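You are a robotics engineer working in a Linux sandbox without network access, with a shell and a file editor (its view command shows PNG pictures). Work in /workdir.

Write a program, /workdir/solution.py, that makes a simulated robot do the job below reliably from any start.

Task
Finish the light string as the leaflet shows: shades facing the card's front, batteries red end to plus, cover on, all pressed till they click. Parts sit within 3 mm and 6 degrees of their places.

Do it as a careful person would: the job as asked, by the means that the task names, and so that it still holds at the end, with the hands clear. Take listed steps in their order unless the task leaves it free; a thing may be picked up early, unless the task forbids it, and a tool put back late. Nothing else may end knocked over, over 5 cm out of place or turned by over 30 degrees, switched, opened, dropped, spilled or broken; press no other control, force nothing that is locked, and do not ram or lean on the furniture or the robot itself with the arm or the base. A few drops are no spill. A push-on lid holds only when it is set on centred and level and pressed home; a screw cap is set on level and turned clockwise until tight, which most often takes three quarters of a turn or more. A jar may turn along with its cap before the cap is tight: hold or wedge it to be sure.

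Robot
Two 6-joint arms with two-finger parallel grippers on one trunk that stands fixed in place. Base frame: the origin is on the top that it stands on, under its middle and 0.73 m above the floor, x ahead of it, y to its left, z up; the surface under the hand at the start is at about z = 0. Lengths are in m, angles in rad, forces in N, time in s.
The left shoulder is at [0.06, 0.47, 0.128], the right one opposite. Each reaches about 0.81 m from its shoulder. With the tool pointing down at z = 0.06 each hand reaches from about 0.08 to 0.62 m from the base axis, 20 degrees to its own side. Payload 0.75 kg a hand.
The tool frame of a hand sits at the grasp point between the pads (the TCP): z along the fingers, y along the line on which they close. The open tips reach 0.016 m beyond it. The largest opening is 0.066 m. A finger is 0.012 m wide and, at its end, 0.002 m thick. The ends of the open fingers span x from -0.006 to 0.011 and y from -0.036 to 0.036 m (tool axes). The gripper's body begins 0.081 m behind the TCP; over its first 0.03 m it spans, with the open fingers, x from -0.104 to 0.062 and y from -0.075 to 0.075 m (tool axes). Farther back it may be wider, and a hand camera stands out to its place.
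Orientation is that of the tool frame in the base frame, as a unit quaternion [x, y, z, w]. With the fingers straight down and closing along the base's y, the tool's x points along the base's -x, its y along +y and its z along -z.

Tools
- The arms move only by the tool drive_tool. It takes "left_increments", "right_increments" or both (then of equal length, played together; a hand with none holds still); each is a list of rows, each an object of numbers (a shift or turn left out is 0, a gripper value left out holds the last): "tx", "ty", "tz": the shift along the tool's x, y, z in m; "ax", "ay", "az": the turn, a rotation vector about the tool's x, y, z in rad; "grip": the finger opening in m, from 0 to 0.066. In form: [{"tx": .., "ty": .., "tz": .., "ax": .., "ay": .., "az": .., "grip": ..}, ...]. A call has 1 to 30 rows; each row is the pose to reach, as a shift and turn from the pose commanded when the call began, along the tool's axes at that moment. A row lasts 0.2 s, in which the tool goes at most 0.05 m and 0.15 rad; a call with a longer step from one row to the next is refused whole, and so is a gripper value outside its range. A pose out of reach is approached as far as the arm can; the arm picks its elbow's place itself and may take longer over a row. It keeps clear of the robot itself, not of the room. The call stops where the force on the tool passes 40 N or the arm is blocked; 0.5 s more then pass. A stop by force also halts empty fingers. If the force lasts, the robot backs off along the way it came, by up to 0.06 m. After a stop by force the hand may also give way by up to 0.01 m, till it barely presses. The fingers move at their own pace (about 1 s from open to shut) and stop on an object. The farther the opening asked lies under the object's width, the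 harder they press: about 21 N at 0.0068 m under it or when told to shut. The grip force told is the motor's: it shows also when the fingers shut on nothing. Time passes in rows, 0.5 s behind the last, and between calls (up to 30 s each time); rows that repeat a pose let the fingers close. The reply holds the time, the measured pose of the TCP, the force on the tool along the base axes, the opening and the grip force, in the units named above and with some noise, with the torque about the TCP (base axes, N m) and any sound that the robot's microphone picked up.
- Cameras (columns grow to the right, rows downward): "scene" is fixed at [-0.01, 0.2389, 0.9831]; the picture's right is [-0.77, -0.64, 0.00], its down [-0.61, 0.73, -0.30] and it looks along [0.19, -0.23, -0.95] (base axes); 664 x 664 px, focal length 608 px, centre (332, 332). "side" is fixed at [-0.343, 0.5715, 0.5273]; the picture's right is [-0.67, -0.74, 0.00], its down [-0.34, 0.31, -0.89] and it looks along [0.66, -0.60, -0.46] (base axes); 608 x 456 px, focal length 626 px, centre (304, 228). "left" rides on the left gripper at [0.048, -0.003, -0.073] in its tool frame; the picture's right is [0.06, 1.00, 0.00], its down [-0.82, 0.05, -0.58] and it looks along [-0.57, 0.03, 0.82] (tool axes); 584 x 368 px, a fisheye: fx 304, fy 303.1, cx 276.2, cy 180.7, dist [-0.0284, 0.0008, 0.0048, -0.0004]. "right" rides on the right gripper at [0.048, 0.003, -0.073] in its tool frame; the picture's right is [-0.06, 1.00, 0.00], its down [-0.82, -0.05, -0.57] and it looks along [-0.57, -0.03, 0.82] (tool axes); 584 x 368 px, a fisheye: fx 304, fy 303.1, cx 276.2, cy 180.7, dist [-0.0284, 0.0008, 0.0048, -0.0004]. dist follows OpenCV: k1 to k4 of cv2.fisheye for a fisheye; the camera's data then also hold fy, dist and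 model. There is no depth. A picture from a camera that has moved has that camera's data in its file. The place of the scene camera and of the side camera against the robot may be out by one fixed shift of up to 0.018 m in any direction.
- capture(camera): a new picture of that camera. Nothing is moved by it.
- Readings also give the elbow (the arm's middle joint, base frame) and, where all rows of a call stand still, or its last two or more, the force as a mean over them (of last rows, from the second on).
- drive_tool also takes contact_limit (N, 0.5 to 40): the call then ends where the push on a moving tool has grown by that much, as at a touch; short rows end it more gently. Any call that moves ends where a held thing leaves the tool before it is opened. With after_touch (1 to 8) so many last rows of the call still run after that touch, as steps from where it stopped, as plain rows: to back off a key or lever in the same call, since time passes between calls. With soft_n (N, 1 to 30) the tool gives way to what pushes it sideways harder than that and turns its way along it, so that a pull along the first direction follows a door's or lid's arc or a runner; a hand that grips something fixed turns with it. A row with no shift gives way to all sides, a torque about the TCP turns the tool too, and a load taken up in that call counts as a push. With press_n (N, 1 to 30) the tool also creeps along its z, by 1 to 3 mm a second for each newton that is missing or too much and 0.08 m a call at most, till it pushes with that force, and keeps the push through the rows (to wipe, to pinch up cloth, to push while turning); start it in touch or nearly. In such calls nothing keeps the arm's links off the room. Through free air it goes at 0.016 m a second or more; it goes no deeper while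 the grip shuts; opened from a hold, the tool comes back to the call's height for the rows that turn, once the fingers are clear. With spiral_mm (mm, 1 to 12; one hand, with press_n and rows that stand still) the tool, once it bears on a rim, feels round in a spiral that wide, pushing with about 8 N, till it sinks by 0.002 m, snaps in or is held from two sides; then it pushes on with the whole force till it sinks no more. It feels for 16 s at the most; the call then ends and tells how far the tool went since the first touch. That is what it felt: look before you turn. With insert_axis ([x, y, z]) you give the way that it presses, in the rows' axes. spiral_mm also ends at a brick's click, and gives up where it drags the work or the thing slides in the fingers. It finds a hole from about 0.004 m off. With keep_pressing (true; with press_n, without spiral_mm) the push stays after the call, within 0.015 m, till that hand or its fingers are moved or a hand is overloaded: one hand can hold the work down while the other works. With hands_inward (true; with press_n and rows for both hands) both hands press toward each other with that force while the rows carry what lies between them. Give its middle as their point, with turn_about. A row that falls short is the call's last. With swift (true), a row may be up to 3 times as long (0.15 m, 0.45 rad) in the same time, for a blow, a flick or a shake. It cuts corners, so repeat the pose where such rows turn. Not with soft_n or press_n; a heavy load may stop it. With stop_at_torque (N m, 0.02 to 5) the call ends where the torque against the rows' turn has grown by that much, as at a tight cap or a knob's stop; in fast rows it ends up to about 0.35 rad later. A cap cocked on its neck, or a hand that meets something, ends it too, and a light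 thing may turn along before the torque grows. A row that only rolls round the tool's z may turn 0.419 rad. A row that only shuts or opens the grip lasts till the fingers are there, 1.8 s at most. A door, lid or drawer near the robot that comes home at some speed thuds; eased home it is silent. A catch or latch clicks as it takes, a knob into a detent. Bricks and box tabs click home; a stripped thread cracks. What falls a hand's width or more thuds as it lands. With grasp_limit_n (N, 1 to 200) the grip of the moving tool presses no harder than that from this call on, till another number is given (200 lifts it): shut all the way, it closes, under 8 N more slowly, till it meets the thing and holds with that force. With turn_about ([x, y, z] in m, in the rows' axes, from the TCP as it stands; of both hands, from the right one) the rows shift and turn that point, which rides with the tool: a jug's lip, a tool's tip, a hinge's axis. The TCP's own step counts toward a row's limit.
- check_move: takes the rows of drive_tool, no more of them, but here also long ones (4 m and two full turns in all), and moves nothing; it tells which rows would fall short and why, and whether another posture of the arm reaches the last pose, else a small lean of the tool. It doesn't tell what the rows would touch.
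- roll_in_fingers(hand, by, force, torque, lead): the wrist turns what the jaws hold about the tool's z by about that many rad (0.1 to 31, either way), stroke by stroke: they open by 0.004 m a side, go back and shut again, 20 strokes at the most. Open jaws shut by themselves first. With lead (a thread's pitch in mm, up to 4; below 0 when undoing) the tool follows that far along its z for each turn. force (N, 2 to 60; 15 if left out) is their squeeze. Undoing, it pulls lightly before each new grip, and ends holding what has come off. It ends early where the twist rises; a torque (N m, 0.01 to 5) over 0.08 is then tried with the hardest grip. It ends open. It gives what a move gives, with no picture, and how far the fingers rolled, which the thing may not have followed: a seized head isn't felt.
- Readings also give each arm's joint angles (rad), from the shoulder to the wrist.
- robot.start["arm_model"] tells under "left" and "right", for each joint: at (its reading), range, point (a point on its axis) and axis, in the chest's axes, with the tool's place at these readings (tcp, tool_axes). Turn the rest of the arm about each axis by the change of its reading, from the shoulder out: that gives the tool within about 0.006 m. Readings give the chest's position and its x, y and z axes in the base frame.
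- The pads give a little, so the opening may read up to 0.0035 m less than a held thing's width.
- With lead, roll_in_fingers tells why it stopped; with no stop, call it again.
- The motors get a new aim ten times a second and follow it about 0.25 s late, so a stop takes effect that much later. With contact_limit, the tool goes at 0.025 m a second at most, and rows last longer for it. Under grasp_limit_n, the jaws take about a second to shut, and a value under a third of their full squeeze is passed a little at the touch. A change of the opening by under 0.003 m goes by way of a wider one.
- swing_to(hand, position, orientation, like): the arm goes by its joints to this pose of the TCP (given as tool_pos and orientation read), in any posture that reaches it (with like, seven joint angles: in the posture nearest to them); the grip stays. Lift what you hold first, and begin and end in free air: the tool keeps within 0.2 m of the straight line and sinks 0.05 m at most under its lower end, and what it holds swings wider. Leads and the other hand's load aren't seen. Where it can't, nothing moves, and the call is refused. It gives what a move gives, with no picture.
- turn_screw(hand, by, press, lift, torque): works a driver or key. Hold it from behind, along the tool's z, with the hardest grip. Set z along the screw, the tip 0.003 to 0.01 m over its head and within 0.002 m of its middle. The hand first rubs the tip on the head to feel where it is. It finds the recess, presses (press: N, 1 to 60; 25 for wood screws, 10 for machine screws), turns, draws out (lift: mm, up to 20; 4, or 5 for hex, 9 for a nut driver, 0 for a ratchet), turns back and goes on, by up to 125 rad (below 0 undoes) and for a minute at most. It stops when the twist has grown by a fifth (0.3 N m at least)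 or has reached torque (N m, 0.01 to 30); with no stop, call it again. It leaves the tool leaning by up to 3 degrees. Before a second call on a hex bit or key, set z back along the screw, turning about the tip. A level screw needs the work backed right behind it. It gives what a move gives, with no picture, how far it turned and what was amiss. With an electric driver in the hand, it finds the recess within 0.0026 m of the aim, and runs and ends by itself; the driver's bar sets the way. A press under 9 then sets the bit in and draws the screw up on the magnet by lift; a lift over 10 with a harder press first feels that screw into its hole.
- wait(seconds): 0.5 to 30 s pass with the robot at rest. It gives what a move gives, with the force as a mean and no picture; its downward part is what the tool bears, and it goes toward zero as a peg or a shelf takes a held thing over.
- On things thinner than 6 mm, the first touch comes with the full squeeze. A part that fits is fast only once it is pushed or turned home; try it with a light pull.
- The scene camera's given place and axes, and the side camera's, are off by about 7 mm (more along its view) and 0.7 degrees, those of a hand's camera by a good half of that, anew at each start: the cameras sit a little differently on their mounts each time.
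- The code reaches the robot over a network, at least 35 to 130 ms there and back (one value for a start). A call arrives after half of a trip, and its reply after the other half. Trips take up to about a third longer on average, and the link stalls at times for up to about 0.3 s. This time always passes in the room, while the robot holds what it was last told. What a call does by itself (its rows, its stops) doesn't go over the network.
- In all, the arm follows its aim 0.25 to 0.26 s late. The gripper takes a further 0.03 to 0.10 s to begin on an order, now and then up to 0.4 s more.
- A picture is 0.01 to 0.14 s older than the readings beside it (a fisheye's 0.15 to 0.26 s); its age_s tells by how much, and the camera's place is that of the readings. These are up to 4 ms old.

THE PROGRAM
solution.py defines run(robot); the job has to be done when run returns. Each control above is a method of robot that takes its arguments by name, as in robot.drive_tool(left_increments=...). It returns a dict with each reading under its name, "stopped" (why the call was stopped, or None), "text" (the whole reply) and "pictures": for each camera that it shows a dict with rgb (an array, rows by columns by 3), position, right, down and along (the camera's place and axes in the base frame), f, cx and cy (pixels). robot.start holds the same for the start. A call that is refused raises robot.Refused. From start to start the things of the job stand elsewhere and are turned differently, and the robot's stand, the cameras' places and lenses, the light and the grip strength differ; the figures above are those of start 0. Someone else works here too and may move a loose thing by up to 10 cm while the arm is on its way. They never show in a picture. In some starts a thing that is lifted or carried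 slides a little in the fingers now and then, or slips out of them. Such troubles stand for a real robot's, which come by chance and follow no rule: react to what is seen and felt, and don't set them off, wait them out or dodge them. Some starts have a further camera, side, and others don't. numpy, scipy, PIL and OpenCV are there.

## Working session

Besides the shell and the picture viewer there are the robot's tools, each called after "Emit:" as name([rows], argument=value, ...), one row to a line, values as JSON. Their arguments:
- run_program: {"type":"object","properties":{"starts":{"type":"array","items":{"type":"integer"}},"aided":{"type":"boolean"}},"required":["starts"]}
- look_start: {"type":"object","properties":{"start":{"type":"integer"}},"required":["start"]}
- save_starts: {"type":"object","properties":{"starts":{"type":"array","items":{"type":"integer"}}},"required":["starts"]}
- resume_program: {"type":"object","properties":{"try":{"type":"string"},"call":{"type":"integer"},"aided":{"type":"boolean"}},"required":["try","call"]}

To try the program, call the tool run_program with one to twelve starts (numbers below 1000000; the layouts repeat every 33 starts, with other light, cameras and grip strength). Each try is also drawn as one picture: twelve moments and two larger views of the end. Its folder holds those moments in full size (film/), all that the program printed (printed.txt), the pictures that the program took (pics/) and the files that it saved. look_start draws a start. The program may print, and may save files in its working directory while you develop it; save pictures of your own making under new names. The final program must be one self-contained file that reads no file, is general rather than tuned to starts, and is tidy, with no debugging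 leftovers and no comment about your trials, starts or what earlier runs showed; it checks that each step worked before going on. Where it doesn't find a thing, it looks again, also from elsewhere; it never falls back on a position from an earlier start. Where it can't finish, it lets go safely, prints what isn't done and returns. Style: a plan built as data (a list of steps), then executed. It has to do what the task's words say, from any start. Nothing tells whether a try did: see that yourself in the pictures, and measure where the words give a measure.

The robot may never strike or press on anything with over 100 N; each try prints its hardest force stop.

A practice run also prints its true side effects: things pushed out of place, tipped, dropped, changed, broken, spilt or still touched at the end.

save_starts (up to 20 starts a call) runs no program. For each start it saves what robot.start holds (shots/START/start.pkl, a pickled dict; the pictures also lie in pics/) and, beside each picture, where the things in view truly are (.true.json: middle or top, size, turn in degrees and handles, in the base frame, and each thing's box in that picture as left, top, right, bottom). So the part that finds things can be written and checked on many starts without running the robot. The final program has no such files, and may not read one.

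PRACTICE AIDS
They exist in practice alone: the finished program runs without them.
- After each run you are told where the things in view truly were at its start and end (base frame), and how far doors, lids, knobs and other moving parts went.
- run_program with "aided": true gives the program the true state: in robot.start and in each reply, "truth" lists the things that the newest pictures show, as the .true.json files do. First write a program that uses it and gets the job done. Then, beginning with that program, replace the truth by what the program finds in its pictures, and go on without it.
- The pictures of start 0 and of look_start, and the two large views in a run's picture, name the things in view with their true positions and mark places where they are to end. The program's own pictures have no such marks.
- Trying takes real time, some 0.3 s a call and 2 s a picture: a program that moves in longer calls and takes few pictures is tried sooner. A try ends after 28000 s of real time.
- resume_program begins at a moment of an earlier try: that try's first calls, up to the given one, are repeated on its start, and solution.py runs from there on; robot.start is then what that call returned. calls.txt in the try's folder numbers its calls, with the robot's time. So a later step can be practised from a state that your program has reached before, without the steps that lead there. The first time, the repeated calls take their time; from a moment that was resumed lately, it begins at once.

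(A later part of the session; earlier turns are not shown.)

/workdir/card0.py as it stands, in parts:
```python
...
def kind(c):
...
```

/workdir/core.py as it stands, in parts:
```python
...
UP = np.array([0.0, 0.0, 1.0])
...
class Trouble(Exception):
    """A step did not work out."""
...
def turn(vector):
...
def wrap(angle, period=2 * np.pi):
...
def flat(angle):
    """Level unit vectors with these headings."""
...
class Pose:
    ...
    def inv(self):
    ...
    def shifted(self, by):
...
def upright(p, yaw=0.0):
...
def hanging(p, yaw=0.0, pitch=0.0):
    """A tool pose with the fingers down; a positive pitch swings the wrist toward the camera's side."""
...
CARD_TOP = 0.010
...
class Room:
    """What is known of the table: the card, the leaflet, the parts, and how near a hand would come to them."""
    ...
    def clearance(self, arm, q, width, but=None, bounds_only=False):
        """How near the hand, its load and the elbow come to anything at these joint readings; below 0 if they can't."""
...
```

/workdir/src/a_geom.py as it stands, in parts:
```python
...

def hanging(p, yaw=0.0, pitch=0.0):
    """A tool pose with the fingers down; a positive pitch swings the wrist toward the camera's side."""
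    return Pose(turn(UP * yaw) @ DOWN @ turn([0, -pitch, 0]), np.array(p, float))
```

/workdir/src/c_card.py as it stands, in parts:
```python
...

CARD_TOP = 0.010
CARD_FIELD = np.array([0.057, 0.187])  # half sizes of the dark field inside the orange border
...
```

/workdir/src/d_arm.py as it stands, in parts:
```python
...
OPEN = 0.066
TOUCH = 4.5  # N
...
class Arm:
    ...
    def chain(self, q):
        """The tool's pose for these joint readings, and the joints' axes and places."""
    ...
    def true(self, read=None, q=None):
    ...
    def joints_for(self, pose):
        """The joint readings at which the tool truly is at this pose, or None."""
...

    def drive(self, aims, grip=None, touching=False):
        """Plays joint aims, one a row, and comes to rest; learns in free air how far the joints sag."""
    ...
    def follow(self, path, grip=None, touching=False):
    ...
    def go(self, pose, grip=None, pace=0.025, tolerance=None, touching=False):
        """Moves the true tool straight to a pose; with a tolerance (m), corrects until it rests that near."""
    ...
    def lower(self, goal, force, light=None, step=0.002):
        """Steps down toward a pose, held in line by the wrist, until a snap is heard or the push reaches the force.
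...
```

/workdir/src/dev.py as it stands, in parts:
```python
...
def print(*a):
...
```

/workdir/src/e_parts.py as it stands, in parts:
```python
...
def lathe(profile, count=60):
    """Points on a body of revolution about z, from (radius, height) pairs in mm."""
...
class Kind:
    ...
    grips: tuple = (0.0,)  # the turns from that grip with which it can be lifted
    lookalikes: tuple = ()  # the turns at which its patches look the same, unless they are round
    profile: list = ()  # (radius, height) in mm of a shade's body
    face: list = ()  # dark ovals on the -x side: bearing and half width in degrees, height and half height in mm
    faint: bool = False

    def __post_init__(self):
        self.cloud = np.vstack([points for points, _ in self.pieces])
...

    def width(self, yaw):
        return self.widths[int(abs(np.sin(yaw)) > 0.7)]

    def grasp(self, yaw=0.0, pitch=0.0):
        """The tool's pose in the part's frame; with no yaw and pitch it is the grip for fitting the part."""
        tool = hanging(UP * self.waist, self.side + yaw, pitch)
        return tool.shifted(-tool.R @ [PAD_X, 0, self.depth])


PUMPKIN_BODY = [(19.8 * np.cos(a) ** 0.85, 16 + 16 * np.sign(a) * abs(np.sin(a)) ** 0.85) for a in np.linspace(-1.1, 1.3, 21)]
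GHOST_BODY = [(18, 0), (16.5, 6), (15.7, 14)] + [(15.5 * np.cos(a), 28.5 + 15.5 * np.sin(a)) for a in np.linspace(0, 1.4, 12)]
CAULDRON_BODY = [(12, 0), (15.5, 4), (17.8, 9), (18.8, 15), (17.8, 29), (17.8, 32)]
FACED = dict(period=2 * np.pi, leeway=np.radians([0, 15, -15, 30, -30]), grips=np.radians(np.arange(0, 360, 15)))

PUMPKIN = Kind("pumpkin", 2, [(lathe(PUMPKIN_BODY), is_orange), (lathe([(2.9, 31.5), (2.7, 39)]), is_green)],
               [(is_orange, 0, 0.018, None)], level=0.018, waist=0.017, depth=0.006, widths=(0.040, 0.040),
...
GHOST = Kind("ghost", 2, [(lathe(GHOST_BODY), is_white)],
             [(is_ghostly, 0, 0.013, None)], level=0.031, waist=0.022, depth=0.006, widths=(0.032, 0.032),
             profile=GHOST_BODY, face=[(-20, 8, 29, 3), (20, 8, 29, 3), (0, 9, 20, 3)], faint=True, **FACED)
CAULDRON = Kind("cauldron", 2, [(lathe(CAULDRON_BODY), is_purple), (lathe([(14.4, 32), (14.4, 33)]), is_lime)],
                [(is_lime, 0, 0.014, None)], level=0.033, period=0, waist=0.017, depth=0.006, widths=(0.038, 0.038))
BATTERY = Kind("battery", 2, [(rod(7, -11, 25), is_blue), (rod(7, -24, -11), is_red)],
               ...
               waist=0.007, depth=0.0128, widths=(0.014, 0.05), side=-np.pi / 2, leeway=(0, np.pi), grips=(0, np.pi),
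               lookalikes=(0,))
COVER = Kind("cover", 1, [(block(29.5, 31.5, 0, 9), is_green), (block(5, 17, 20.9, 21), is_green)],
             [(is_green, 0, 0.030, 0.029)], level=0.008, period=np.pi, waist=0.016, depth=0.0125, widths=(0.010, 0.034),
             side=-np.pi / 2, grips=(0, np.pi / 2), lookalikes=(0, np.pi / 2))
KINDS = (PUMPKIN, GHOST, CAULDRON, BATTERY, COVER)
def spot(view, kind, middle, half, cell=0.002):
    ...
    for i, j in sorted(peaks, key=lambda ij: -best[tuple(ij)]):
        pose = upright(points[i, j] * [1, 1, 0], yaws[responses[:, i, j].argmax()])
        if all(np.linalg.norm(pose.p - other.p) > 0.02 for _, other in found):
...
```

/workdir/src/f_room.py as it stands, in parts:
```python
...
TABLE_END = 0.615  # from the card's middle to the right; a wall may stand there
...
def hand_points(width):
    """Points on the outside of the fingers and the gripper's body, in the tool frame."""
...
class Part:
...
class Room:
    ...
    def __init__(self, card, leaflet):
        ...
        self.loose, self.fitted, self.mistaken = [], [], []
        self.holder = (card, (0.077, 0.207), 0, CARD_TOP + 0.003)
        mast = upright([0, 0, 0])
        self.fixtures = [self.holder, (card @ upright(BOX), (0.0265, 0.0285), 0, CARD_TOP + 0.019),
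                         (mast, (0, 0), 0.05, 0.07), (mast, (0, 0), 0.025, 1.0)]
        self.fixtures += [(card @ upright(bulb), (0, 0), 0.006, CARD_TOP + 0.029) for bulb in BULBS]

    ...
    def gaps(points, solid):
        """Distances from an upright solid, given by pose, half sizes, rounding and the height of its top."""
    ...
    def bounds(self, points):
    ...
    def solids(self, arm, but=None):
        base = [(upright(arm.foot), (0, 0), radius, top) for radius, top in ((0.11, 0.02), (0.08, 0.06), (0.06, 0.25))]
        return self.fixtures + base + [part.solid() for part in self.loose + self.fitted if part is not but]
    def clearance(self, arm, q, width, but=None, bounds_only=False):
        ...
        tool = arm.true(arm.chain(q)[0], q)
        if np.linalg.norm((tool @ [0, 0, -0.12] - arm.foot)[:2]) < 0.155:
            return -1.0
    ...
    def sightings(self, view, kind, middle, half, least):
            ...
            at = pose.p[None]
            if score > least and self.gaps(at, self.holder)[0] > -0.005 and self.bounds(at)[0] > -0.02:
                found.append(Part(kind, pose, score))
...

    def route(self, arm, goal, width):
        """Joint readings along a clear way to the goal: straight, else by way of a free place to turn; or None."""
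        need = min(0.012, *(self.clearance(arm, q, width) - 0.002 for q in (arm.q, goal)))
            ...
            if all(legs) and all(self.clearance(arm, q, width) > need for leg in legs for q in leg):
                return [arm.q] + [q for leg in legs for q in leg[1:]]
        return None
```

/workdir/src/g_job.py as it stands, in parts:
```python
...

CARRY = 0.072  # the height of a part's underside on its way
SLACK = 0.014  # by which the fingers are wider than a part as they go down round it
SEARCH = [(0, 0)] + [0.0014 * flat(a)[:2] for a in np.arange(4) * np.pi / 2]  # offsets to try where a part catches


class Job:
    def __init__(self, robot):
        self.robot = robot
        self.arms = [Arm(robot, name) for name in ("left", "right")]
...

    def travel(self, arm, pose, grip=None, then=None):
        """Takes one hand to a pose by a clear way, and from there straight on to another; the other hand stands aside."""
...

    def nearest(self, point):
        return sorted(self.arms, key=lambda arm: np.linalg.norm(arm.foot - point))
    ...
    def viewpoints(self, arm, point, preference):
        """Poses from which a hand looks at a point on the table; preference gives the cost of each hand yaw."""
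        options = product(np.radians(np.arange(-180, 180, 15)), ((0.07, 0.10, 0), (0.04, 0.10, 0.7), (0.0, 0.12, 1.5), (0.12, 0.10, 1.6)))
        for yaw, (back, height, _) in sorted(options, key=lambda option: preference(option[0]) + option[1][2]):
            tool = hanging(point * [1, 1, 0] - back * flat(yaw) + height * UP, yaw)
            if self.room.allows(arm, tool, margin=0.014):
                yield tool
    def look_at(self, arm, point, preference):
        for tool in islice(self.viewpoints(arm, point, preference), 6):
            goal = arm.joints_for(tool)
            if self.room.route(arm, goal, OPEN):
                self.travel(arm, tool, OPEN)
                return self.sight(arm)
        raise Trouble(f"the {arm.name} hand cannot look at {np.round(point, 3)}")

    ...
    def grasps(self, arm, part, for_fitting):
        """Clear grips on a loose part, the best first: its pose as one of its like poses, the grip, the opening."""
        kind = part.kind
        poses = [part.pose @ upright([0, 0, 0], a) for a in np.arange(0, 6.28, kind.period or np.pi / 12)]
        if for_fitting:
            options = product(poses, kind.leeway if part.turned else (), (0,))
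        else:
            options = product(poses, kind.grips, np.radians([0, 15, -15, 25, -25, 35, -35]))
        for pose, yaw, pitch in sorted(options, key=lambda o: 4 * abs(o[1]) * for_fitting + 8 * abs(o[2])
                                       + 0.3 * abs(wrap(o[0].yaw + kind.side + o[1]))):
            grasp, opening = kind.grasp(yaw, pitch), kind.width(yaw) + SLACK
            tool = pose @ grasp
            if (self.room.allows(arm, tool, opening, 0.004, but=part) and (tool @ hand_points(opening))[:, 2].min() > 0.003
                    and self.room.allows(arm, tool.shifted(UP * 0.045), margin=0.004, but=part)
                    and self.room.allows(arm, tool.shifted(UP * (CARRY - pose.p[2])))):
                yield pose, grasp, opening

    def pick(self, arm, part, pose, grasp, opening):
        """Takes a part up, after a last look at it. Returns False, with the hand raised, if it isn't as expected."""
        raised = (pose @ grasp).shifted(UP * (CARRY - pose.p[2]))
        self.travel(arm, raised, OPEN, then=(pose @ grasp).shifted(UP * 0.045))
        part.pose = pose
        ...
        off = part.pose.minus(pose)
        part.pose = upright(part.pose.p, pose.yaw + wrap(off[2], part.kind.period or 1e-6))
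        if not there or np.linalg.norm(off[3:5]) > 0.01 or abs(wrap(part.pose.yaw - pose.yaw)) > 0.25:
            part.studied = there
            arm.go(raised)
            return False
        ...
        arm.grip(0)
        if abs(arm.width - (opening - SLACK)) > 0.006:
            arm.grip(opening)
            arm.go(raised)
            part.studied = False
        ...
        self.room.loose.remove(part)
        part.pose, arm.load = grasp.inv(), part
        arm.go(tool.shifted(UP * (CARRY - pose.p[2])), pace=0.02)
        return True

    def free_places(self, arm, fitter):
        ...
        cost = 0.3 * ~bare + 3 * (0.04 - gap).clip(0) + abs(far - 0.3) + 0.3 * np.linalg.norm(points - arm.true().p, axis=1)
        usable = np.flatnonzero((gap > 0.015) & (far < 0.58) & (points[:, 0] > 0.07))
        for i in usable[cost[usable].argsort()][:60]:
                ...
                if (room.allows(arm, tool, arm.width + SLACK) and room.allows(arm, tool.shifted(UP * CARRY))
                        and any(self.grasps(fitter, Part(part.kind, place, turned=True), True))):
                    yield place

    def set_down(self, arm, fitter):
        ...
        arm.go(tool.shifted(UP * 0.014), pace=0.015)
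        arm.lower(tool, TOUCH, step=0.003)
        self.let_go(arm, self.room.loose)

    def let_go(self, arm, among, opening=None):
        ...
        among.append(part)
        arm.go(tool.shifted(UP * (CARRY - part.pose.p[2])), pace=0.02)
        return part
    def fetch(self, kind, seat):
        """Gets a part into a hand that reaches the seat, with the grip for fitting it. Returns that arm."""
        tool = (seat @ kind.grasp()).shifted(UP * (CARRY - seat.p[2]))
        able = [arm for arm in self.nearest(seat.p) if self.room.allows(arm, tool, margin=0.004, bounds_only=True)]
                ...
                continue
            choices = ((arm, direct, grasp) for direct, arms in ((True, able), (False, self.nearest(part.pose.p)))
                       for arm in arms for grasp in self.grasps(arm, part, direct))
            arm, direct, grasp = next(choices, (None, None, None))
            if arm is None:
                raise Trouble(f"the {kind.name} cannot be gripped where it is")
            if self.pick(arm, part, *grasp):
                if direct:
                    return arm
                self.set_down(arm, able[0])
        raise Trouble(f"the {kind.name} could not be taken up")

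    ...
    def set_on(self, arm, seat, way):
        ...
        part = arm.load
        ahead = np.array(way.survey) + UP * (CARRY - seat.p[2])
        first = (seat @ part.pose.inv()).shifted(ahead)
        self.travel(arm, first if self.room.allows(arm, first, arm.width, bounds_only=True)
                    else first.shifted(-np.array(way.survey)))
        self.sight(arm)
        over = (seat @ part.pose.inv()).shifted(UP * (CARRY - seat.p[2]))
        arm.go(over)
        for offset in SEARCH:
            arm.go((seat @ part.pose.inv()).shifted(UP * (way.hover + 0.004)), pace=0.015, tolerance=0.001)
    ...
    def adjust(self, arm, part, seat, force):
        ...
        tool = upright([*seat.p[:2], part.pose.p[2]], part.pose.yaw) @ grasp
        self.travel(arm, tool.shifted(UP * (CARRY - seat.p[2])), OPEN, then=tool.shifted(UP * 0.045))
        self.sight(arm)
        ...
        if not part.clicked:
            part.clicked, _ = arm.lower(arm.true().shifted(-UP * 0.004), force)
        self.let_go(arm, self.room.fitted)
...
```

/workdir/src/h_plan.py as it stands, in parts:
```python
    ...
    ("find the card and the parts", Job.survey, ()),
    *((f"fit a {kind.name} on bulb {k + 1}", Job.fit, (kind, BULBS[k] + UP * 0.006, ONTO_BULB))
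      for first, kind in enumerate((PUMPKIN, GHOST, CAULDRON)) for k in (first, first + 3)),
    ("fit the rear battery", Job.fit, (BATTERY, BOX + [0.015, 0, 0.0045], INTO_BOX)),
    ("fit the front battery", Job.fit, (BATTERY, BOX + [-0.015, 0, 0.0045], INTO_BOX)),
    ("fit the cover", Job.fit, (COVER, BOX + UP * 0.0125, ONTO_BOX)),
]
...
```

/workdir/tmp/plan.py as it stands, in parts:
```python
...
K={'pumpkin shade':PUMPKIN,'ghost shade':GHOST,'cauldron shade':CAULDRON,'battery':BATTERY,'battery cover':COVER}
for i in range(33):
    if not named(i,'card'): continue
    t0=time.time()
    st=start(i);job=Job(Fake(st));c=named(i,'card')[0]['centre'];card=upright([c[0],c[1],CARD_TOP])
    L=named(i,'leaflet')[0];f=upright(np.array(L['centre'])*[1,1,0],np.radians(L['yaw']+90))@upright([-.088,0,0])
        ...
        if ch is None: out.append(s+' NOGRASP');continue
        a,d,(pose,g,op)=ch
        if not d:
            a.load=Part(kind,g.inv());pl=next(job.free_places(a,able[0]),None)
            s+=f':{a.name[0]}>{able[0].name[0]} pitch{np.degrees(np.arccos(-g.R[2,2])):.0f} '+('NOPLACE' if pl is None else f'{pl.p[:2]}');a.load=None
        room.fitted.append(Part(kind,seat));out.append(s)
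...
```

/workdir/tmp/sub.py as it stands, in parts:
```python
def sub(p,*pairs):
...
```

View /workdir/tmp/a.png

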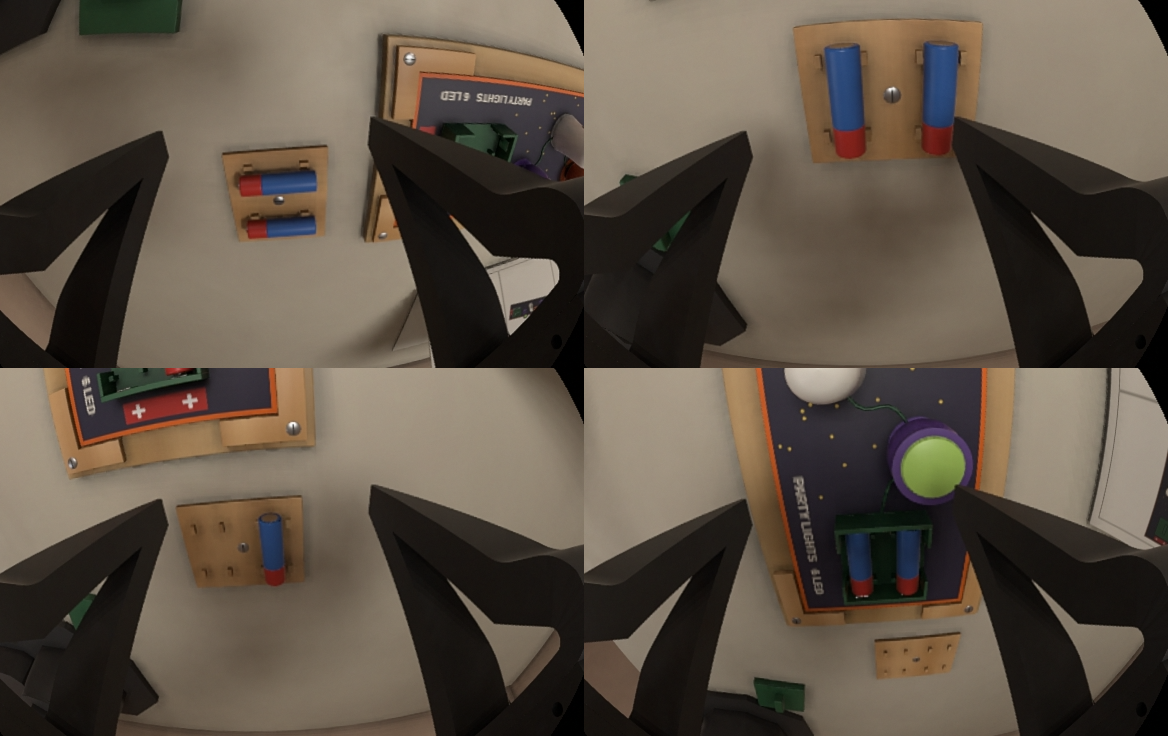

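```bash
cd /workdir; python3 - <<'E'
exec(open('/workdir/tmp/sub.py').read())
sub('c_card.py','CARD_TOP = 0.010','CARD_TOP = 0.012')
sub('e_parts.py',
'''PUMPKIN_BODY = [(19.8 * np.cos(a) ** 0.85, 16 + 16 * np.sign(a) * abs(np.sin(a)) ** 0.85) for a in np.linspace(-1.1, 1.3, 21)]
GHOST_BODY = [(18, 0), (16.5, 6), (15.7, 14)] + [(15.5 * np.cos(a), 28.5 + 15.5 * np.sin(a)) for a in np.linspace(0, 1.4, 12)]
CAULDRON_BODY = [(12, 0), (15.5, 4), (17.8, 9), (18.8, 15), (17.8, 29), (17.8, 32)]
''','''PUMPKIN_BODY = [(11.8, 0.3), (14.7, 2.3), (17.9, 6.3), (19.5, 10.4), (20, 15.9), (19.5, 21.9), (17.9, 26.5), (15.9, 29.6),
                (13.7, 31.8), (10, 33)]
GHOST_BODY = [(17.9, 0), (16.4, 8), (15.7, 20), (15, 32), (14.4, 35), (13.2, 37.7), (11.5, 40.2), (9.4, 42.3), (5, 44)]
CAULDRON_BODY = [(12.8, 0), (15.3, 2), (17.3, 5.5), (18.7, 10), (19, 15), (18.6, 29), (18.4, 30.5)]
''',
'lathe([(2.9, 31.5), (2.7, 39)])','lathe([(2.8, 31.7), (2.6, 38.8)])',
'lathe([(14.4, 32), (14.4, 33)])','lathe([(14.7, 30), (14.7, 30.8)])',
'level=0.033','level=0.031',
'''    faint: bool = False
''','''    faint: bool = False
    rest: float = 0.0  # the height of the rack in which it comes
''',
'''               lookalikes=(0,))''','''               lookalikes=(0,), rest=0.004)''',
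'grips=(0, np.pi / 2), lookalikes','grips=np.radians([0, 90, 15, -15, 30, -30, 45, -45]), lookalikes',
'''    def width(self, yaw):
        return self.widths[int(abs(np.sin(yaw)) > 0.7)]
''','''    def width(self, yaw):
        """Its width between fingers that are turned by yaw from the grip for fitting it."""
        return np.dot(self.widths, np.abs([np.cos(yaw), np.sin(yaw)])) if self.lookalikes else self.widths[0]

    def squared(self, yaw):
        """What becomes of that turn as the fingers shut, and turn flat sides to lie against them."""
        return yaw - wrap(yaw, np.pi) if self.lookalikes and abs(np.sin(yaw)) < 0.9 else yaw
''',
'upright(points[i, j] * [1, 1, 0], yaws','upright([*points[i, j, :2], kind.rest], yaws')
sub('d_arm.py',
'''    def drive(self, aims''','''    def permits(self, path):
        """Whether the robot finds the way through these joint readings in reach, and clear of itself."""
        rows = self.rows([self.chain(q + self.bias)[0] for q in path])
        return "fall short" not in self.robot.check_move(**{self.name + "_increments": rows})["text"]

    def drive(self, aims''')
sub('f_room.py',
'CARD_TOP + 0.003)','CARD_TOP + 0.002)','CARD_TOP + 0.019','CARD_TOP + 0.017','CARD_TOP + 0.029','CARD_TOP + 0.027',
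'(0.06, 0.25))','(0.055, 0.25))','< 0.155:','< 0.125:',
'''            if score > least and self.gaps(at, self.holder)[0] > -0.005 and self.bounds(at)[0] > -0.02:''',
'''            on_table = self.bounds(at)[0] > -0.02 and pose.p[0] > -0.01 and pose.p[1] < self.card.p[1] + TABLE_END
            if score > least and on_table and self.gaps(at, self.holder)[0] > -0.005:''',
'''    def route(self, arm, goal, width):
        """Joint readings along a clear way to the goal: straight, else by way of a free place to turn; or None."""''',
'''    def routes(self, arm, goal, width):
        """Joint readings along clear ways to the goal: straight, or by way of a free place to turn."""''',
'''                return [arm.q] + [q for leg in legs for q in leg[1:]]
        return None
''','''                yield [arm.q] + [q for leg in legs for q in leg[1:]]
''')
sub('h_plan.py','UP * 0.006','UP * 0.004','[0.015, 0, 0.0045]','[0.015, 0, 0.0025]','[-0.015, 0, 0.0045]','[-0.015, 0, 0.0025]','UP * 0.0125','UP * 0.0105')
s=open('src/g_job.py').read()
a=s.index('    def travel(');b=s.index('    def nearest(')
s=s[:a]+'''    def route(self, arm, pose, width, onward=()):
        """Joint readings along a clear way to a pose, from which the hand can go straight on to others; or None."""
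        stops = [arm.joints_for(stop) for stop in (pose, *onward)]
        if any(q is None for q in stops) or not all(arm.path(a, b) for a, b in zip(stops, stops[1:])):
            return None
        for path in islice(self.room.routes(arm, stops[0], max(arm.width, width)), 3):
            if arm.permits(path[::-(len(path) // 20 + 1)][::-1] + stops[1:]):
                return path
        return None

    def can_work(self, arm, tool, raised):
        """Whether a hand can get down to a pose from above, and has a little room there."""
        self.make_room(arm)
        play = [tool.shifted(0.004 * (flat(k * np.pi / 2) - UP)) for k in np.arange(4)]
        return self.route(arm, raised, OPEN, [tool, *play]) is not None

    def travel(self, arm, pose, grip=None, then=None):
        """Takes one hand to a pose by a clear way, and from there straight on to another; the other hand stands aside."""
        self.make_room(arm)
        self.move(arm, pose, grip, then)

    def move(self, arm, pose, grip=None, then=None):
        path = self.route(arm, pose, grip or 0, [then] if then else [])
        if path is None:
            raise Trouble(f"the {arm.name} hand has no clear way to {np.round(pose.p, 3)}")
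        arm.follow(path + (arm.path(path[-1], arm.joints_for(then), 0.02)[1:] if then else []), grip)

    def make_room(self, arm):
        for other in self.arms:
            if other is not arm:
                self.park(other)

    def park(self, arm):
        aside = hanging([0.33, arm.shoulder[1], 0.2])
        if np.linalg.norm(arm.true().p - aside.p) < 0.03:
            return
        if self.room:
            self.move(arm, aside, None if arm.load else OPEN)
        else:
            arm.go(aside, OPEN, pace=0.035)

'''+s[b:]
open('src/g_job.py','w').write(s)
sub('g_job.py',
'''        options = product(np.radians(np.arange(-180, 180, 15)), ((0.07, 0.10, 0), (0.04, 0.10, 0.7), (0.0, 0.12, 1.5), (0.12, 0.10, 1.6)))
        for yaw, (back, height, _) in sorted(options, key=lambda option: preference(option[0]) + option[1][2]):
            tool = hanging(point * [1, 1, 0] - back * flat(yaw) + height * UP, yaw)
''','''        options = product(np.radians(np.arange(-180, 180, 15)), STANCES)
        for yaw, (seen, pitch, _) in sorted(options, key=lambda option: preference(option[0]) + option[1][2]):
            tool = hanging(point * [1, 1, 0], yaw, pitch)
            tool = tool.shifted(-tool.R @ seen)
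''',
'''SEARCH = [''','''STANCES = (  # for looking at a point: its place in the tool frame, the hand's pitch, and a cost
    ((-0.07, 0, 0.10), 0, 0), ((-0.04, 0, 0.10), 0, 0.7), ((0, 0, 0.12), 0, 1.5), ((-0.12, 0, 0.10), 0, 1.6),
    ((-0.07, 0, 0.10), -0.45, 1.8), ((-0.03, 0, 0.11), -0.45, 2.0))
SEARCH = [''',
'''        for tool in islice(self.viewpoints(arm, point, preference), 6):
            goal = arm.joints_for(tool)
            if self.room.route(arm, goal, OPEN):
                self.travel(arm, tool, OPEN)
                return self.sight(arm)
''','''        self.make_room(arm)
        for tool in islice(self.viewpoints(arm, point, preference), 30):
            path = self.route(arm, tool, OPEN, [tool.shifted(-UP * 0.01)])
            if path:
                arm.follow(path, OPEN)
                return self.sight(arm)
''',
'''        """Clear grips on a loose part, the best first: its pose as one of its like poses, the grip, the opening."""''',
'''        """Clear grips on a loose part, the best first: its pose as one of its like poses, the hand's yaw and pitch."""''',
'''        for pose, yaw, pitch in sorted(options, key=lambda o: 4 * abs(o[1]) * for_fitting + 8 * abs(o[2])
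                                       + 0.3 * abs(wrap(o[0].yaw + kind.side + o[1]))):
            grasp, opening = kind.grasp(yaw, pitch), kind.width(yaw) + SLACK
            tool = pose @ grasp
            if (self.room.allows(arm, tool, opening, 0.004, but=part) and (tool @ hand_points(opening))[:, 2].min() > 0.003
                    and self.room.allows(arm, tool.shifted(UP * 0.045), margin=0.004, but=part)
                    and self.room.allows(arm, tool.shifted(UP * (CARRY - pose.p[2])))):
                yield pose, grasp, opening
''','''
        def cost(option):
            pose, yaw, pitch = option
            awry = abs(yaw) if for_fitting else 5 * abs(yaw - kind.squared(yaw))
            return 4 * awry + 8 * abs(pitch) + 0.3 * abs(wrap(pose.yaw + kind.side + yaw))

        for pose, yaw, pitch in sorted(options, key=cost):
            tool, opening = pose @ kind.grasp(yaw, pitch), kind.width(yaw) + SLACK
            if ((tool @ hand_points(opening))[:, 2].min() > pose.p[2] + 0.002
                    and self.room.allows(arm, tool, opening, 0.004, but=part)
                    and self.room.allows(arm, tool.shifted(UP * 0.045), margin=0.004, but=part)
                    and self.room.allows(arm, raised(tool, pose))):
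                yield pose, yaw, pitch

    def grips(self, arms, part, for_fitting):
        """Those grips of these arms that the robot can get to."""
        for arm in arms:
            for pose, yaw, pitch in self.grasps(arm, part, for_fitting):
                tool = pose @ part.kind.grasp(yaw, pitch)
                if self.can_work(arm, tool, raised(tool, pose)):
                    yield arm, pose, yaw, pitch
''',
'''    def pick(self, arm, part, pose, grasp, opening):''','''    def pick(self, part, arm, pose, yaw, pitch):''',
'''        raised = (pose @ grasp).shifted(UP * (CARRY - pose.p[2]))
        self.travel(arm, raised, OPEN, then''','''        kind = part.kind
        grasp, opening = kind.grasp(yaw, pitch), kind.width(yaw) + SLACK
        above = raised(pose @ grasp, pose)
        self.travel(arm, above, OPEN, then''',
'''wrap(off[2], part.kind.period or 1e-6))''','''wrap(off[2], kind.period or 1e-6))''',
'''            part.studied = there
            arm.go(raised)''','''            part.studied = there
            arm.go(above)''',
'''        if abs(arm.width - (opening - SLACK)) > 0.006:
            arm.grip(opening)
            arm.go(raised)''','''        if abs(arm.width - kind.width(kind.squared(yaw))) > 0.006:
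            arm.grip(opening)
            arm.go(above)''',
'''        part.pose, arm.load = grasp.inv(), part
        arm.go(tool.shifted(UP * (CARRY - pose.p[2])), pace=0.02)
        return True''','''        part.pose, arm.load = kind.grasp(kind.squared(yaw), pitch).inv(), part
        arm.go(raised(tool, pose), pace=0.02)
        return True''',
'''        usable = np.flatnonzero((gap > 0.015) & (far < 0.58) & (points[:, 0] > 0.07))''',
'''        roomy = np.min([np.linalg.norm(points - a.foot, axis=1) for a in self.arms], 0) > 0.22
        roomy &= (np.linalg.norm(points, axis=1) > 0.115) & (points[:, 0] > 0.07)
        usable = np.flatnonzero((gap > 0.015) & (far < 0.565) & roomy)''',
'''                        and any(self.grasps(fitter, Part(part.kind, place, turned=True), True))):''',
'''                        and any(self.grasps(fitter, Part(part.kind, place, turned=True), True))
                        and self.can_work(arm, tool, raised(tool, place))):''',
'''        arm.lower(tool, TOUCH, step=0.003)
        self.let_go(arm, self.room.loose)''','''        arm.lower(tool, TOUCH, step=0.003)
        self.let_go(arm, self.room.loose).pose.p[2] = 0''',
'''        arm.go(tool.shifted(UP * (CARRY - part.pose.p[2])), pace=0.02)''','''        arm.go(raised(tool, part.pose), pace=0.02)''',
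'''        tool = (seat @ kind.grasp()).shifted(UP * (CARRY - seat.p[2]))''','''        tool = raised(seat @ kind.grasp(), seat)''',
'''            choices = ((arm, direct, grasp) for direct, arms in ((True, able), (False, self.nearest(part.pose.p)))
                       for arm in arms for grasp in self.grasps(arm, part, direct))
            arm, direct, grasp = next(choices, (None, None, None))
            if arm is None:
                raise Trouble(f"the {kind.name} cannot be gripped where it is")
            if self.pick(arm, part, *grasp):
                if direct:
                    return arm
                self.set_down(arm, able[0])
''','''            direct = next(self.grips(able, part, True), None)
            grip = direct or next(self.grips(self.nearest(part.pose.p), part, False), None)
            if grip is None:
                raise Trouble(f"the {kind.name} cannot be gripped where it is")
            if self.pick(part, *grip):
                if direct:
                    return grip[0]
                self.set_down(grip[0], able[0])
''',
'''        ahead = np.array(way.survey) + UP * (CARRY - seat.p[2])
        first = (seat @ part.pose.inv()).shifted(ahead)
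        self.travel(arm, first if self.room.allows(arm, first, arm.width, bounds_only=True)
                    else first.shifted(-np.array(way.survey)))
        self.sight(arm)
        over = (seat @ part.pose.inv()).shifted(UP * (CARRY - seat.p[2]))
        arm.go(over)
''','''        over = raised(seat @ part.pose.inv(), seat)
        first = over.shifted(way.survey)
        self.travel(arm, first if self.room.allows(arm, first, arm.width, bounds_only=True) else over)
        self.sight(arm)
        arm.go(raised(seat @ part.pose.inv(), seat))
''',
'''tool.shifted(UP * (CARRY - seat.p[2])), OPEN, then''','''raised(tool, seat), OPEN, then''',
'''

class Job:''','''

def raised(tool, part):
    """A tool pose lifted by as much as takes a part from this pose to the height for carrying it."""
    return tool.shifted(UP * (CARRY - part.p[2]))


class Job:''')
sub('g_job.py','CARRY = 0.072','CARRY = 0.074')
E
./build.sh exp/none.py
python3 - <<'E'
s=open('/workdir/tmp/plan.py').read()
s=s.replace("a,d,(pose,g,op)=ch","a,d,(pose,yw,pt)=ch;g=kind.grasp(kind.squared(yw),pt)").replace("job=Job(Fake(st))","job=Job(Fake(st));job.can_work=lambda *a:True").replace("pitch{np.degrees(np.arccos(-g.R[2,2])):.0f}","y{np.degrees(yw):.0f} p{np.degrees(pt):.0f}")
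open('/workdir/tmp/plan.py','w').write(s)
E
timeout 550 python3 tmp/plan.py | cut -c1-260
```

```text
0 [ 0.28 -0.01] pum | pum | gho | gho | cau | cau:l>r y0 p0 [0.12 0.  ] | bat | bat | cov:r>r y90 p-15 [ 0.34 -0.36] 1s
1 [0.28 0.04] pum | pum:r>l y330 p0 [0.12 0.04] | gho | gho | cau | cau | bat | bat | cov:r>r y90 p-25 [ 0.22 -0.24] 1s
2 [ 0.28 -0.01] pum | pum | gho | gho | cau | cau:l>r y0 p0 [0.12 0.  ] | bat | bat | cov:r>r y90 p-15 [ 0.1  -0.18] 1s
3 [ 0.28 -0.01] pum | pum | gho | gho | cau | cau:l>r y0 p0 [0.12 0.  ] | bat | bat | cov 0s
4 [0.28 0.04] pum | pum:r>l y60 p0 [0.12 0.  ] | gho | gho | cau | cau | bat | bat | cov:r>r y0 p-25 [ 0.1  -0.18] 1s
5 [ 0.28 -0.01] pum | pum | gho | gho | cau | cau:l>r y0 p0 [0.12 0.  ] | bat | bat | cov:r>r y90 p-15 [ 0.1  -0.18] 1s
6 [ 0.23 -0.01] pum | pum | gho | gho | cau | cau | bat | bat | cov:r>r y90 p-15 [ 0.5  -0.36] 1s
7 [ 0.28 -0.06] pum | pum:r>r y300 p-15 [ 0.14 -0.18] | gho | gho | cau | cau:l>r y0 p0 [0.12 0.  ] | bat | bat | cov 1s
8 [ 0.28 -0.01] pum | pum | gho | gho | cau | cau:l>r y0 p0 [0.12 0.  ] | bat | bat NOGRASP | cov:r>r y90 p-15 [ 0.1  -0.18] 1s
9 [0.23 0.04] pum | pum | gho | gho | cau | cau | bat | bat | cov:r>r y0 p-25 [ 0.36 -0.3 ] 1s
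10 [ 0.28 -0.01] pum | pum | gho | gho | cau | cau:l>r y0 p0 [0.12 0.  ] | bat | bat NOGRASP | cov 1s
11 [ 0.28 -0.01] pum | pum | gho:l>l y60 p0 [0.32 0.32] | gho | cau | cau:l>r y0 p0 [0.12 0.  ] | bat | bat | cov 1s
13 [ 0.28 -0.06] pum | pum | gho | gho | cau | cau:l>r y0 p0 [0.12 0.  ] | bat | bat | cov:r>r y0 p-15 [ 0.1  -0.18] 1s
14 [ 0.28 -0.01] pum | pum | gho | gho | cau | cau:l>r y0 p0 [0.12 0.  ] | bat | bat | cov 0s
15 [0.23 0.04] pum | pum | gho | gho | cau | cau | bat | bat | cov:r>r y0 p-15 [ 0.3  -0.36] 1s
16 [0.28 0.04] pum | pum:r>l y15 p0 [0.12 0.  ] | gho | gho | cau | cau | bat | bat | cov:r>r y90 p-25 [ 0.1  -0.18] 1s
17 [ 0.28 -0.06] pum | pum | gho | gho | cau | cau | bat | bat | cov 0s
18 [0.23 0.04] pum | pum | gho | gho | cau | cau | bat | bat | cov:r>r y0 p25 [ 0.3  -0.36] 1s
19 [0.23 0.04] pum | pum | gho | gho | cau | cau | bat | bat | cov(views0):r>r y90 p-35 [ 0.08 -0.18] 1s
20 [0.23 0.04] pum | pum | gho | gho | cau | cau | bat | bat | cov:r>r y90 p-25 [ 0.08 -0.18] 1s
21 [ 0.28 -0.01] pum | pum | gho | gho | cau | cau:l>r y0 p0 [0.12 0.  ] | bat | bat | cov 0s
22 [0.28 0.04] pum | pum:r>l y30 p0 [0.12 0.  ] | gho | gho | cau | cau | bat | bat | cov:r>r y0 p-25 [ 0.1  -0.18] 1s
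23 [0.28 0.04] pum | pum:r>l y165 p0 [0.12 0.  ] | gho | gho | cau | cau | bat | bat | cov:r>r y90 p-15 [ 0.1  -0.18] 1s
24 [ 0.28 -0.01] pum | pum | gho | gho | cau | cau:l>r y0 p0 [0.12 0.  ] | bat | bat | cov:r>r y90 p-15 [ 0.1  -0.18] 1s
25 [0.28 0.04] pum | pum:r>l y30 p0 [0.12 0.  ] | gho | gho | cau | cau | bat | bat | cov:r>r y0 p-25 [ 0.1  -0.18] 1s
26 [ 0.28 -0.01] pum | pum | gho | gho | cau | cau:l>r y0 p0 [0.12 0.  ] | bat | bat | cov 0s
27 [0.28 0.04] pum | pum:r>l y75 p0 [0.12 0.  ] | gho | gho | cau | cau | bat | bat | cov:r>r y0 p-25 [ 0.1  -0.18] 1s
28 [ 0.28 -0.01] pum | pum | gho | gho | cau | cau:l>r y0 p0 [0.12 0.  ] | bat | bat | cov 0s
29 [ 0.28 -0.01] pum | pum | gho | gho | cau | cau:l>r y0 p0 [0.12 0.  ] | bat | bat | cov:r>r y0 p-15 [ 0.1  -0.18] 1s
30 [ 0.28 -0.01] pum | pum | gho | gho | cau | cau:l>r y0 p0 [0.12 0.  ] | bat | bat | cov:r>r y90 p-15 [ 0.1  -0.18] 1s
32 [ 0.28 -0.01] pum | pum | gho | gho | cau | cau:l>r y0 p0 [0.12 0.  ] | bat | bat | cov:r>r y90 p-25 [ 0.1  -0.18] 1s
```

```bash
cd /workdir; rm -f tmp/a.png; python3 - <<'E'
exec(open('/workdir/tmp/util.py').read())
for i in (8,10,19):
    print(i,[(t['name'][:9],t['centre'][:2],t['yaw']) for t in things(i)])
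sheet([start(i)['pictures']['scene']['rgb'][:520] for i in (8,10,19,12)],2)
E
```

```text
8 [('pumpkin s', [0.177, 0.235], -78.0), ('ghost sha', [0.239, -0.321], -99.0), ('cauldron ', [0.15, 0.33], -73.0), ('pumpkin s', [0.28, -0.392], -147.0), ('ghost sha', [0.306, 0.329], -84.0), ('cauldron ', [0.31, 0.234], -112.0), ('battery', [0.287, -0.287], -90.0), ('battery', [0.327, -0.287], -90.0), ('battery c', [0.12, -0.322], -76.0), ('leaflet', [0.476, -0.054], -96.0), ('light str', [0.275, -0.01], -90.0), ('ball of t', [0.227, 0.41], -97.0)]
10 [('pumpkin s', [0.105, 0.201], -35.0), ('ghost sha', [0.217, -0.259], -27.0), ('cauldron ', [0.177, 0.223], -117.0), ('pumpkin s', [0.233, -0.399], -102.0), ('ghost sha', [0.325, 0.233], -48.0), ('cauldron ', [0.414, 0.19], -61.0), ('battery', [0.287, -0.287], -90.0), ('battery', [0.327, -0.287], -90.0), ('battery c', [0.133, -0.266], -60.0), ('leaflet', [0.478, -0.091], -99.0), ('light str', [0.275, -0.01], -90.0), ('ball of t', [0.234, 0.445], -99.0)]
19 [('pumpkin s', [0.084, 0.206], -105.0), ('ghost sha', [0.102, -0.169], -90.0), ('cauldron ', [0.144, 0.356], -81.0), ('pumpkin s', [0.346, -0.357], -127.0), ('ghost sha', [0.224, 0.404], -67.0), ('cauldron ', [0.339, 0.275], -78.0), ('battery', [0.237, -0.237], -90.0), ('battery', [0.277, -0.237], -90.0), ('battery c', [0.094, -0.342], -27.0), ('light str', [0.225, 0.04], -90.0), ('leaflet', [0.49, 0.036], -86.0), ('ball of t', [0.232, 0.534], -88.0)]
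```

View /workdir/tmp/a.png

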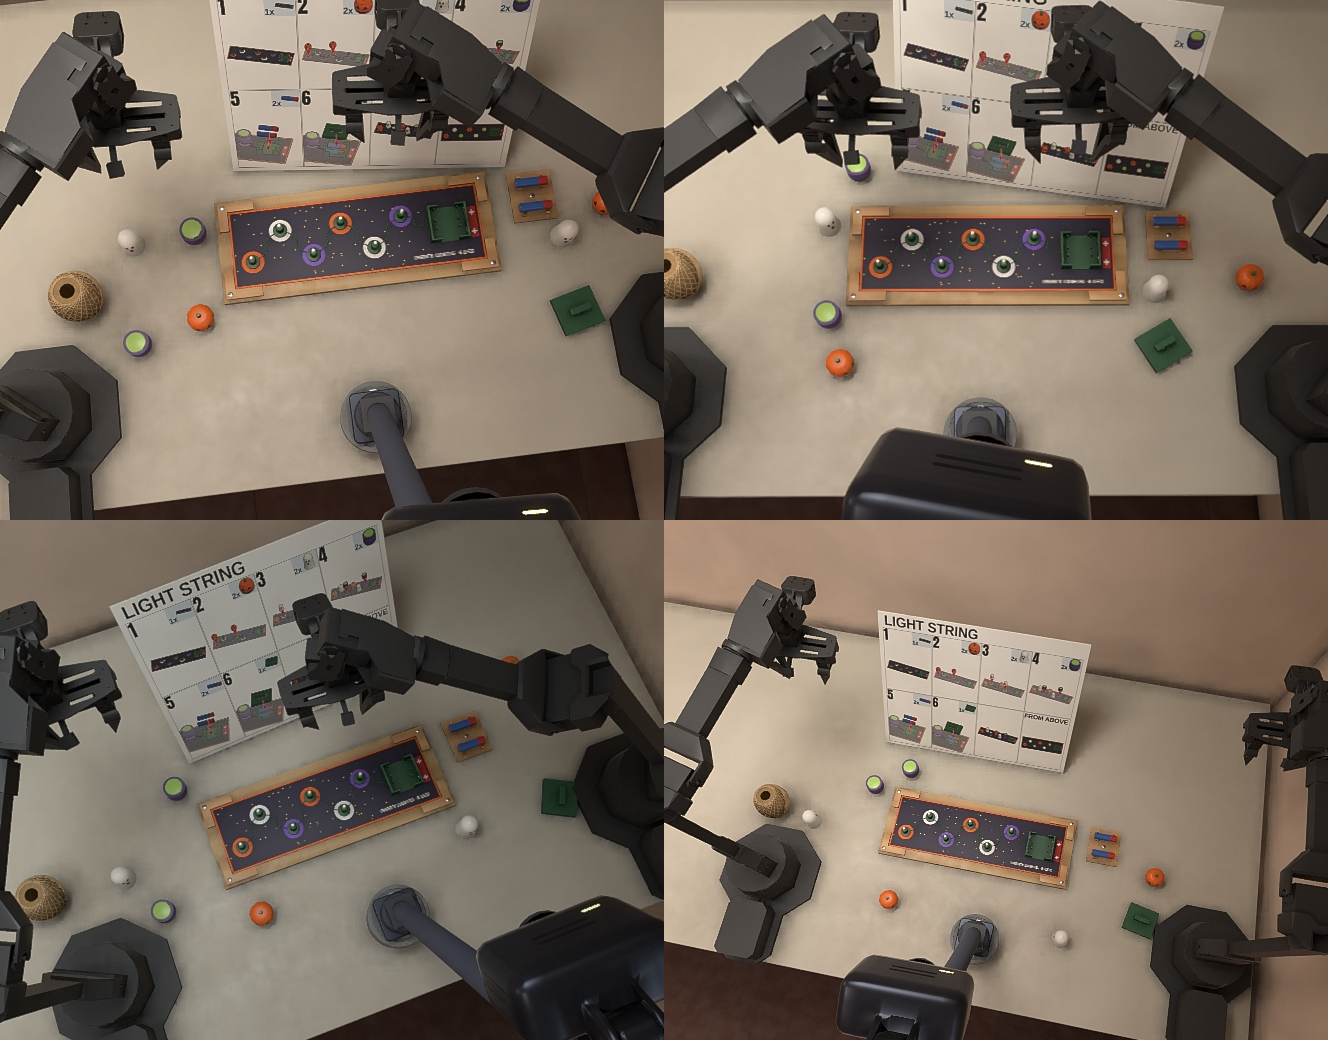

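```bash
cd /workdir; python3 - <<'E'
exec(open('/workdir/tmp/util.py').read())
i=19
st=start(i);job=Job(Fake(st));c=named(i,'card')[0]['centre'];card=upright([c[0],c[1],CARD_TOP])
L=named(i,'leaflet')[0];f=upright(np.array(L['centre'])*[1,1,0],np.radians(L['yaw']+90))@upright([-.088,0,0])
room=job.room=Room(card,f);arm=job.arms[1];pt=np.array([.094,-.342,0])
for seen,pitch,_ in STANCES+(((-0.07,0,.10),.3,0),((-0.12,0,.08),0,0),((-0.16,0,.08),0,0),((-0.07,0,.06),0,0)):
    out=[]
    for yaw in range(-180,180,30):
        t=hanging(pt,np.radians(yaw),pitch);t=t.shifted(-t.R@seen);q=arm.joints_for(t)
        out.append('   --     ' if q is None else '%4.0f/%5.2f'%(1000*room.clearance(arm,q,OPEN),q[1]))
    print(seen,pitch,*out)
print(arm.limits)
E
```

```text
(-0.07, 0, 0.1) 0  -61/-0.58  -51/-0.48  -44/-0.43  -43/-0.43  -52/-0.48  -80/-0.57 -113/-0.72 -1000/-0.89 -1000/-1.05 -1000/-1.05 -1000/-0.90  -75/-0.72
(-0.04, 0, 0.1) 0  -88/-0.65  -78/-0.58  -73/-0.55  -74/-0.55  -81/-0.58  -94/-0.65 -117/-0.74 -1000/-0.84 -1000/-0.91 -1000/-0.91 -1000/-0.84 -103/-0.74
(0, 0, 0.12) 0 -119/-0.74 -119/-0.74 -119/-0.74 -119/-0.74 -119/-0.74 -119/-0.74 -119/-0.74 -119/-0.74 -119/-0.74 -119/-0.74 -119/-0.74 -119/-0.74
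(-0.12, 0, 0.1) 0  -18/-0.43   -8/-0.31    3/-0.26    6/-0.26  -10/-0.31  -44/-0.43  -77/-0.62 -1000/-0.89 -1000/-1.24 -1000/-1.24 -1000/-0.89  -17/-0.62
(-0.07, 0, 0.1) -0.45 -114/-0.72 -1000/-0.89 -1000/-1.04 -1000/-1.04 -1000/-0.89  -78/-0.72  -64/-0.58  -53/-0.49  -46/-0.44  -46/-0.44  -54/-0.49  -82/-0.58
(-0.03, 0, 0.11) -0.45  -85/-0.63 -1000/-0.89 -1000/-1.21 -1000/-1.21 -1000/-0.90  -29/-0.64  -26/-0.46  -15/-0.34   -5/-0.28   -2/-0.28  -16/-0.34  -50/-0.45
(-0.07, 0, 0.1) 0.3   18/-0.26   33/-0.14    --         --        40/-0.14    2/-0.26  -32/-0.46 -1000/-0.75    --      -1000/-1.18 -1000/-0.76   15/-0.46
(-0.12, 0, 0.08) 0  -12/-0.40    0/-0.28   13/-0.22   17/-0.22    1/-0.28  -34/-0.39  -69/-0.58 -1000/-0.86 -1000/-1.24 -1000/-1.24 -1000/-0.87  -13/-0.59
(-0.16, 0, 0.08) 0   16/-0.28   30/-0.15   47/-0.09   53/-0.09   35/-0.15   -3/-0.28  -34/-0.48 -1000/-0.77 -1000/-1.16 -1000/-1.17 -1000/-0.77   24/-0.48
(-0.07, 0, 0.06) 0  -44/-0.49  -30/-0.39  -22/-0.35  -20/-0.35  -28/-0.39  -58/-0.49  -94/-0.63 -1000/-0.82 -1000/-1.01 -1000/-1.01 -1000/-0.83  -61/-0.63
[[-3.05  3.05]
 [-1.82  1.22]
 [ 0.03  3.11]
 [-3.05  3.05]
 [-1.83  2.2 ]
 [-3.05  3.05]]
```

```bash
cd /workdir; python3 - <<'E'
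exec(open('/workdir/tmp/sub.py').read())
sub('a_geom.py','def hanging(p, yaw=0.0, pitch=0.0):','def hanging(p, yaw=0.0, pitch=0.0, roll=0.0):','turn([0, -pitch, 0]), np.array','turn([0, -pitch, 0]) @ turn([roll, 0, 0]), np.array')
sub('e_parts.py','''    lookalikes: tuple = ()''','''    rolls: tuple = (0.0,)  # the sideways leans of the hand that make no difference to that grip
    lookalikes: tuple = ()''',
'def grasp(self, yaw=0.0, pitch=0.0):','def grasp(self, yaw=0.0, pitch=0.0, roll=0.0):','with no yaw and pitch it is','with no turns it is','self.side + yaw, pitch)','self.side + yaw, pitch, roll)',
'lookalikes=(0,), rest','rolls=(0, 0.1, -0.1, 0.18, -0.18), lookalikes=(0,), rest')
sub('g_job.py','''    ((-0.07, 0, 0.10), -0.45, 1.8), ((-0.03, 0, 0.11), -0.45, 2.0))''','''    ((-0.07, 0, 0.10), 0.3, 1.7), ((-0.03, 0, 0.11), -0.45, 2.0), ((-0.07, 0, 0.10), 0.55, 2.2), ((-0.16, 0, 0.08), 0, 2.3))''',
"the hand's yaw and pitch.","and the hand's turns.",
"part.turned else (), (0,))","part.turned else (), (0,), kind.rolls)","35, -35]))","35, -35]), kind.rolls)",
"            pose, yaw, pitch = option","            pose, yaw, pitch, roll = option","8 * abs(pitch) +","8 * (abs(pitch) + abs(roll)) +",
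"for pose, yaw, pitch in sorted(options, key=cost):","for pose, *turns in sorted(options, key=cost):",
"pose @ kind.grasp(yaw, pitch), kind.width(yaw) + SLACK\n            if ((tool @ hand_points(opening))[:, 2].min() > pose.p[2] + 0.002","pose @ kind.grasp(*turns), kind.width(turns[0]) + SLACK\n            if ((tool @ hand_points(opening))[:, 2].min() > pose.p[2] - 0.001",
"                yield pose, yaw, pitch\n","                yield pose, turns\n",
"for pose, yaw, pitch in self.grasps(arm, part, for_fitting):\n                tool = pose @ part.kind.grasp(yaw, pitch)","for pose, turns in self.grasps(arm, part, for_fitting):\n                tool = pose @ part.kind.grasp(*turns)",
"yield arm, pose, yaw, pitch","yield arm, pose, turns",
"def pick(self, part, arm, pose, yaw, pitch):","def pick(self, part, arm, pose, turns):",
"        kind = part.kind\n        grasp, opening = kind.grasp(yaw, pitch),","        kind, (yaw, pitch, _) = part.kind, turns\n        grasp, opening = kind.grasp(*turns),")
s=open('/workdir/tmp/plan.py').read()
s=s.replace("(pose,yw,pt)=ch","(pose,(yw,pt,rl))=ch").replace("        if not d:","        if rl: s+=f' roll{rl}'\n        if not d:").replace("for i in range(33)","for i in (map(int,sys.argv[1:]) if sys.argv[1:] else range(33))")
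open('/workdir/tmp/plan.py','w').write(s)
E
./build.sh exp/none.py; python3 tmp/plan.py 8 10 19 0| cut -c1-260
```

```text
8 [ 0.28 -0.01] pum | pum | gho | gho | cau | cau:l>r y0 p0 [0.12 0.  ] | bat | bat roll-0.1 | cov:r>r y90 p-15 [ 0.1  -0.18] 1s
10 [ 0.28 -0.01] pum | pum | gho | gho | cau | cau:l>r y0 p0 [0.12 0.  ] | bat | bat roll-0.18 | cov 1s
19 [0.23 0.04] pum | pum | gho | gho | cau | cau | bat | bat | cov:r>r y90 p-35 [ 0.08 -0.18] 1s
0 [ 0.28 -0.01] pum | pum | gho | gho | cau | cau:l>r y0 p0 [0.12 0.  ] | bat | bat | cov:r>r y90 p-15 [ 0.34 -0.36] 1s
```

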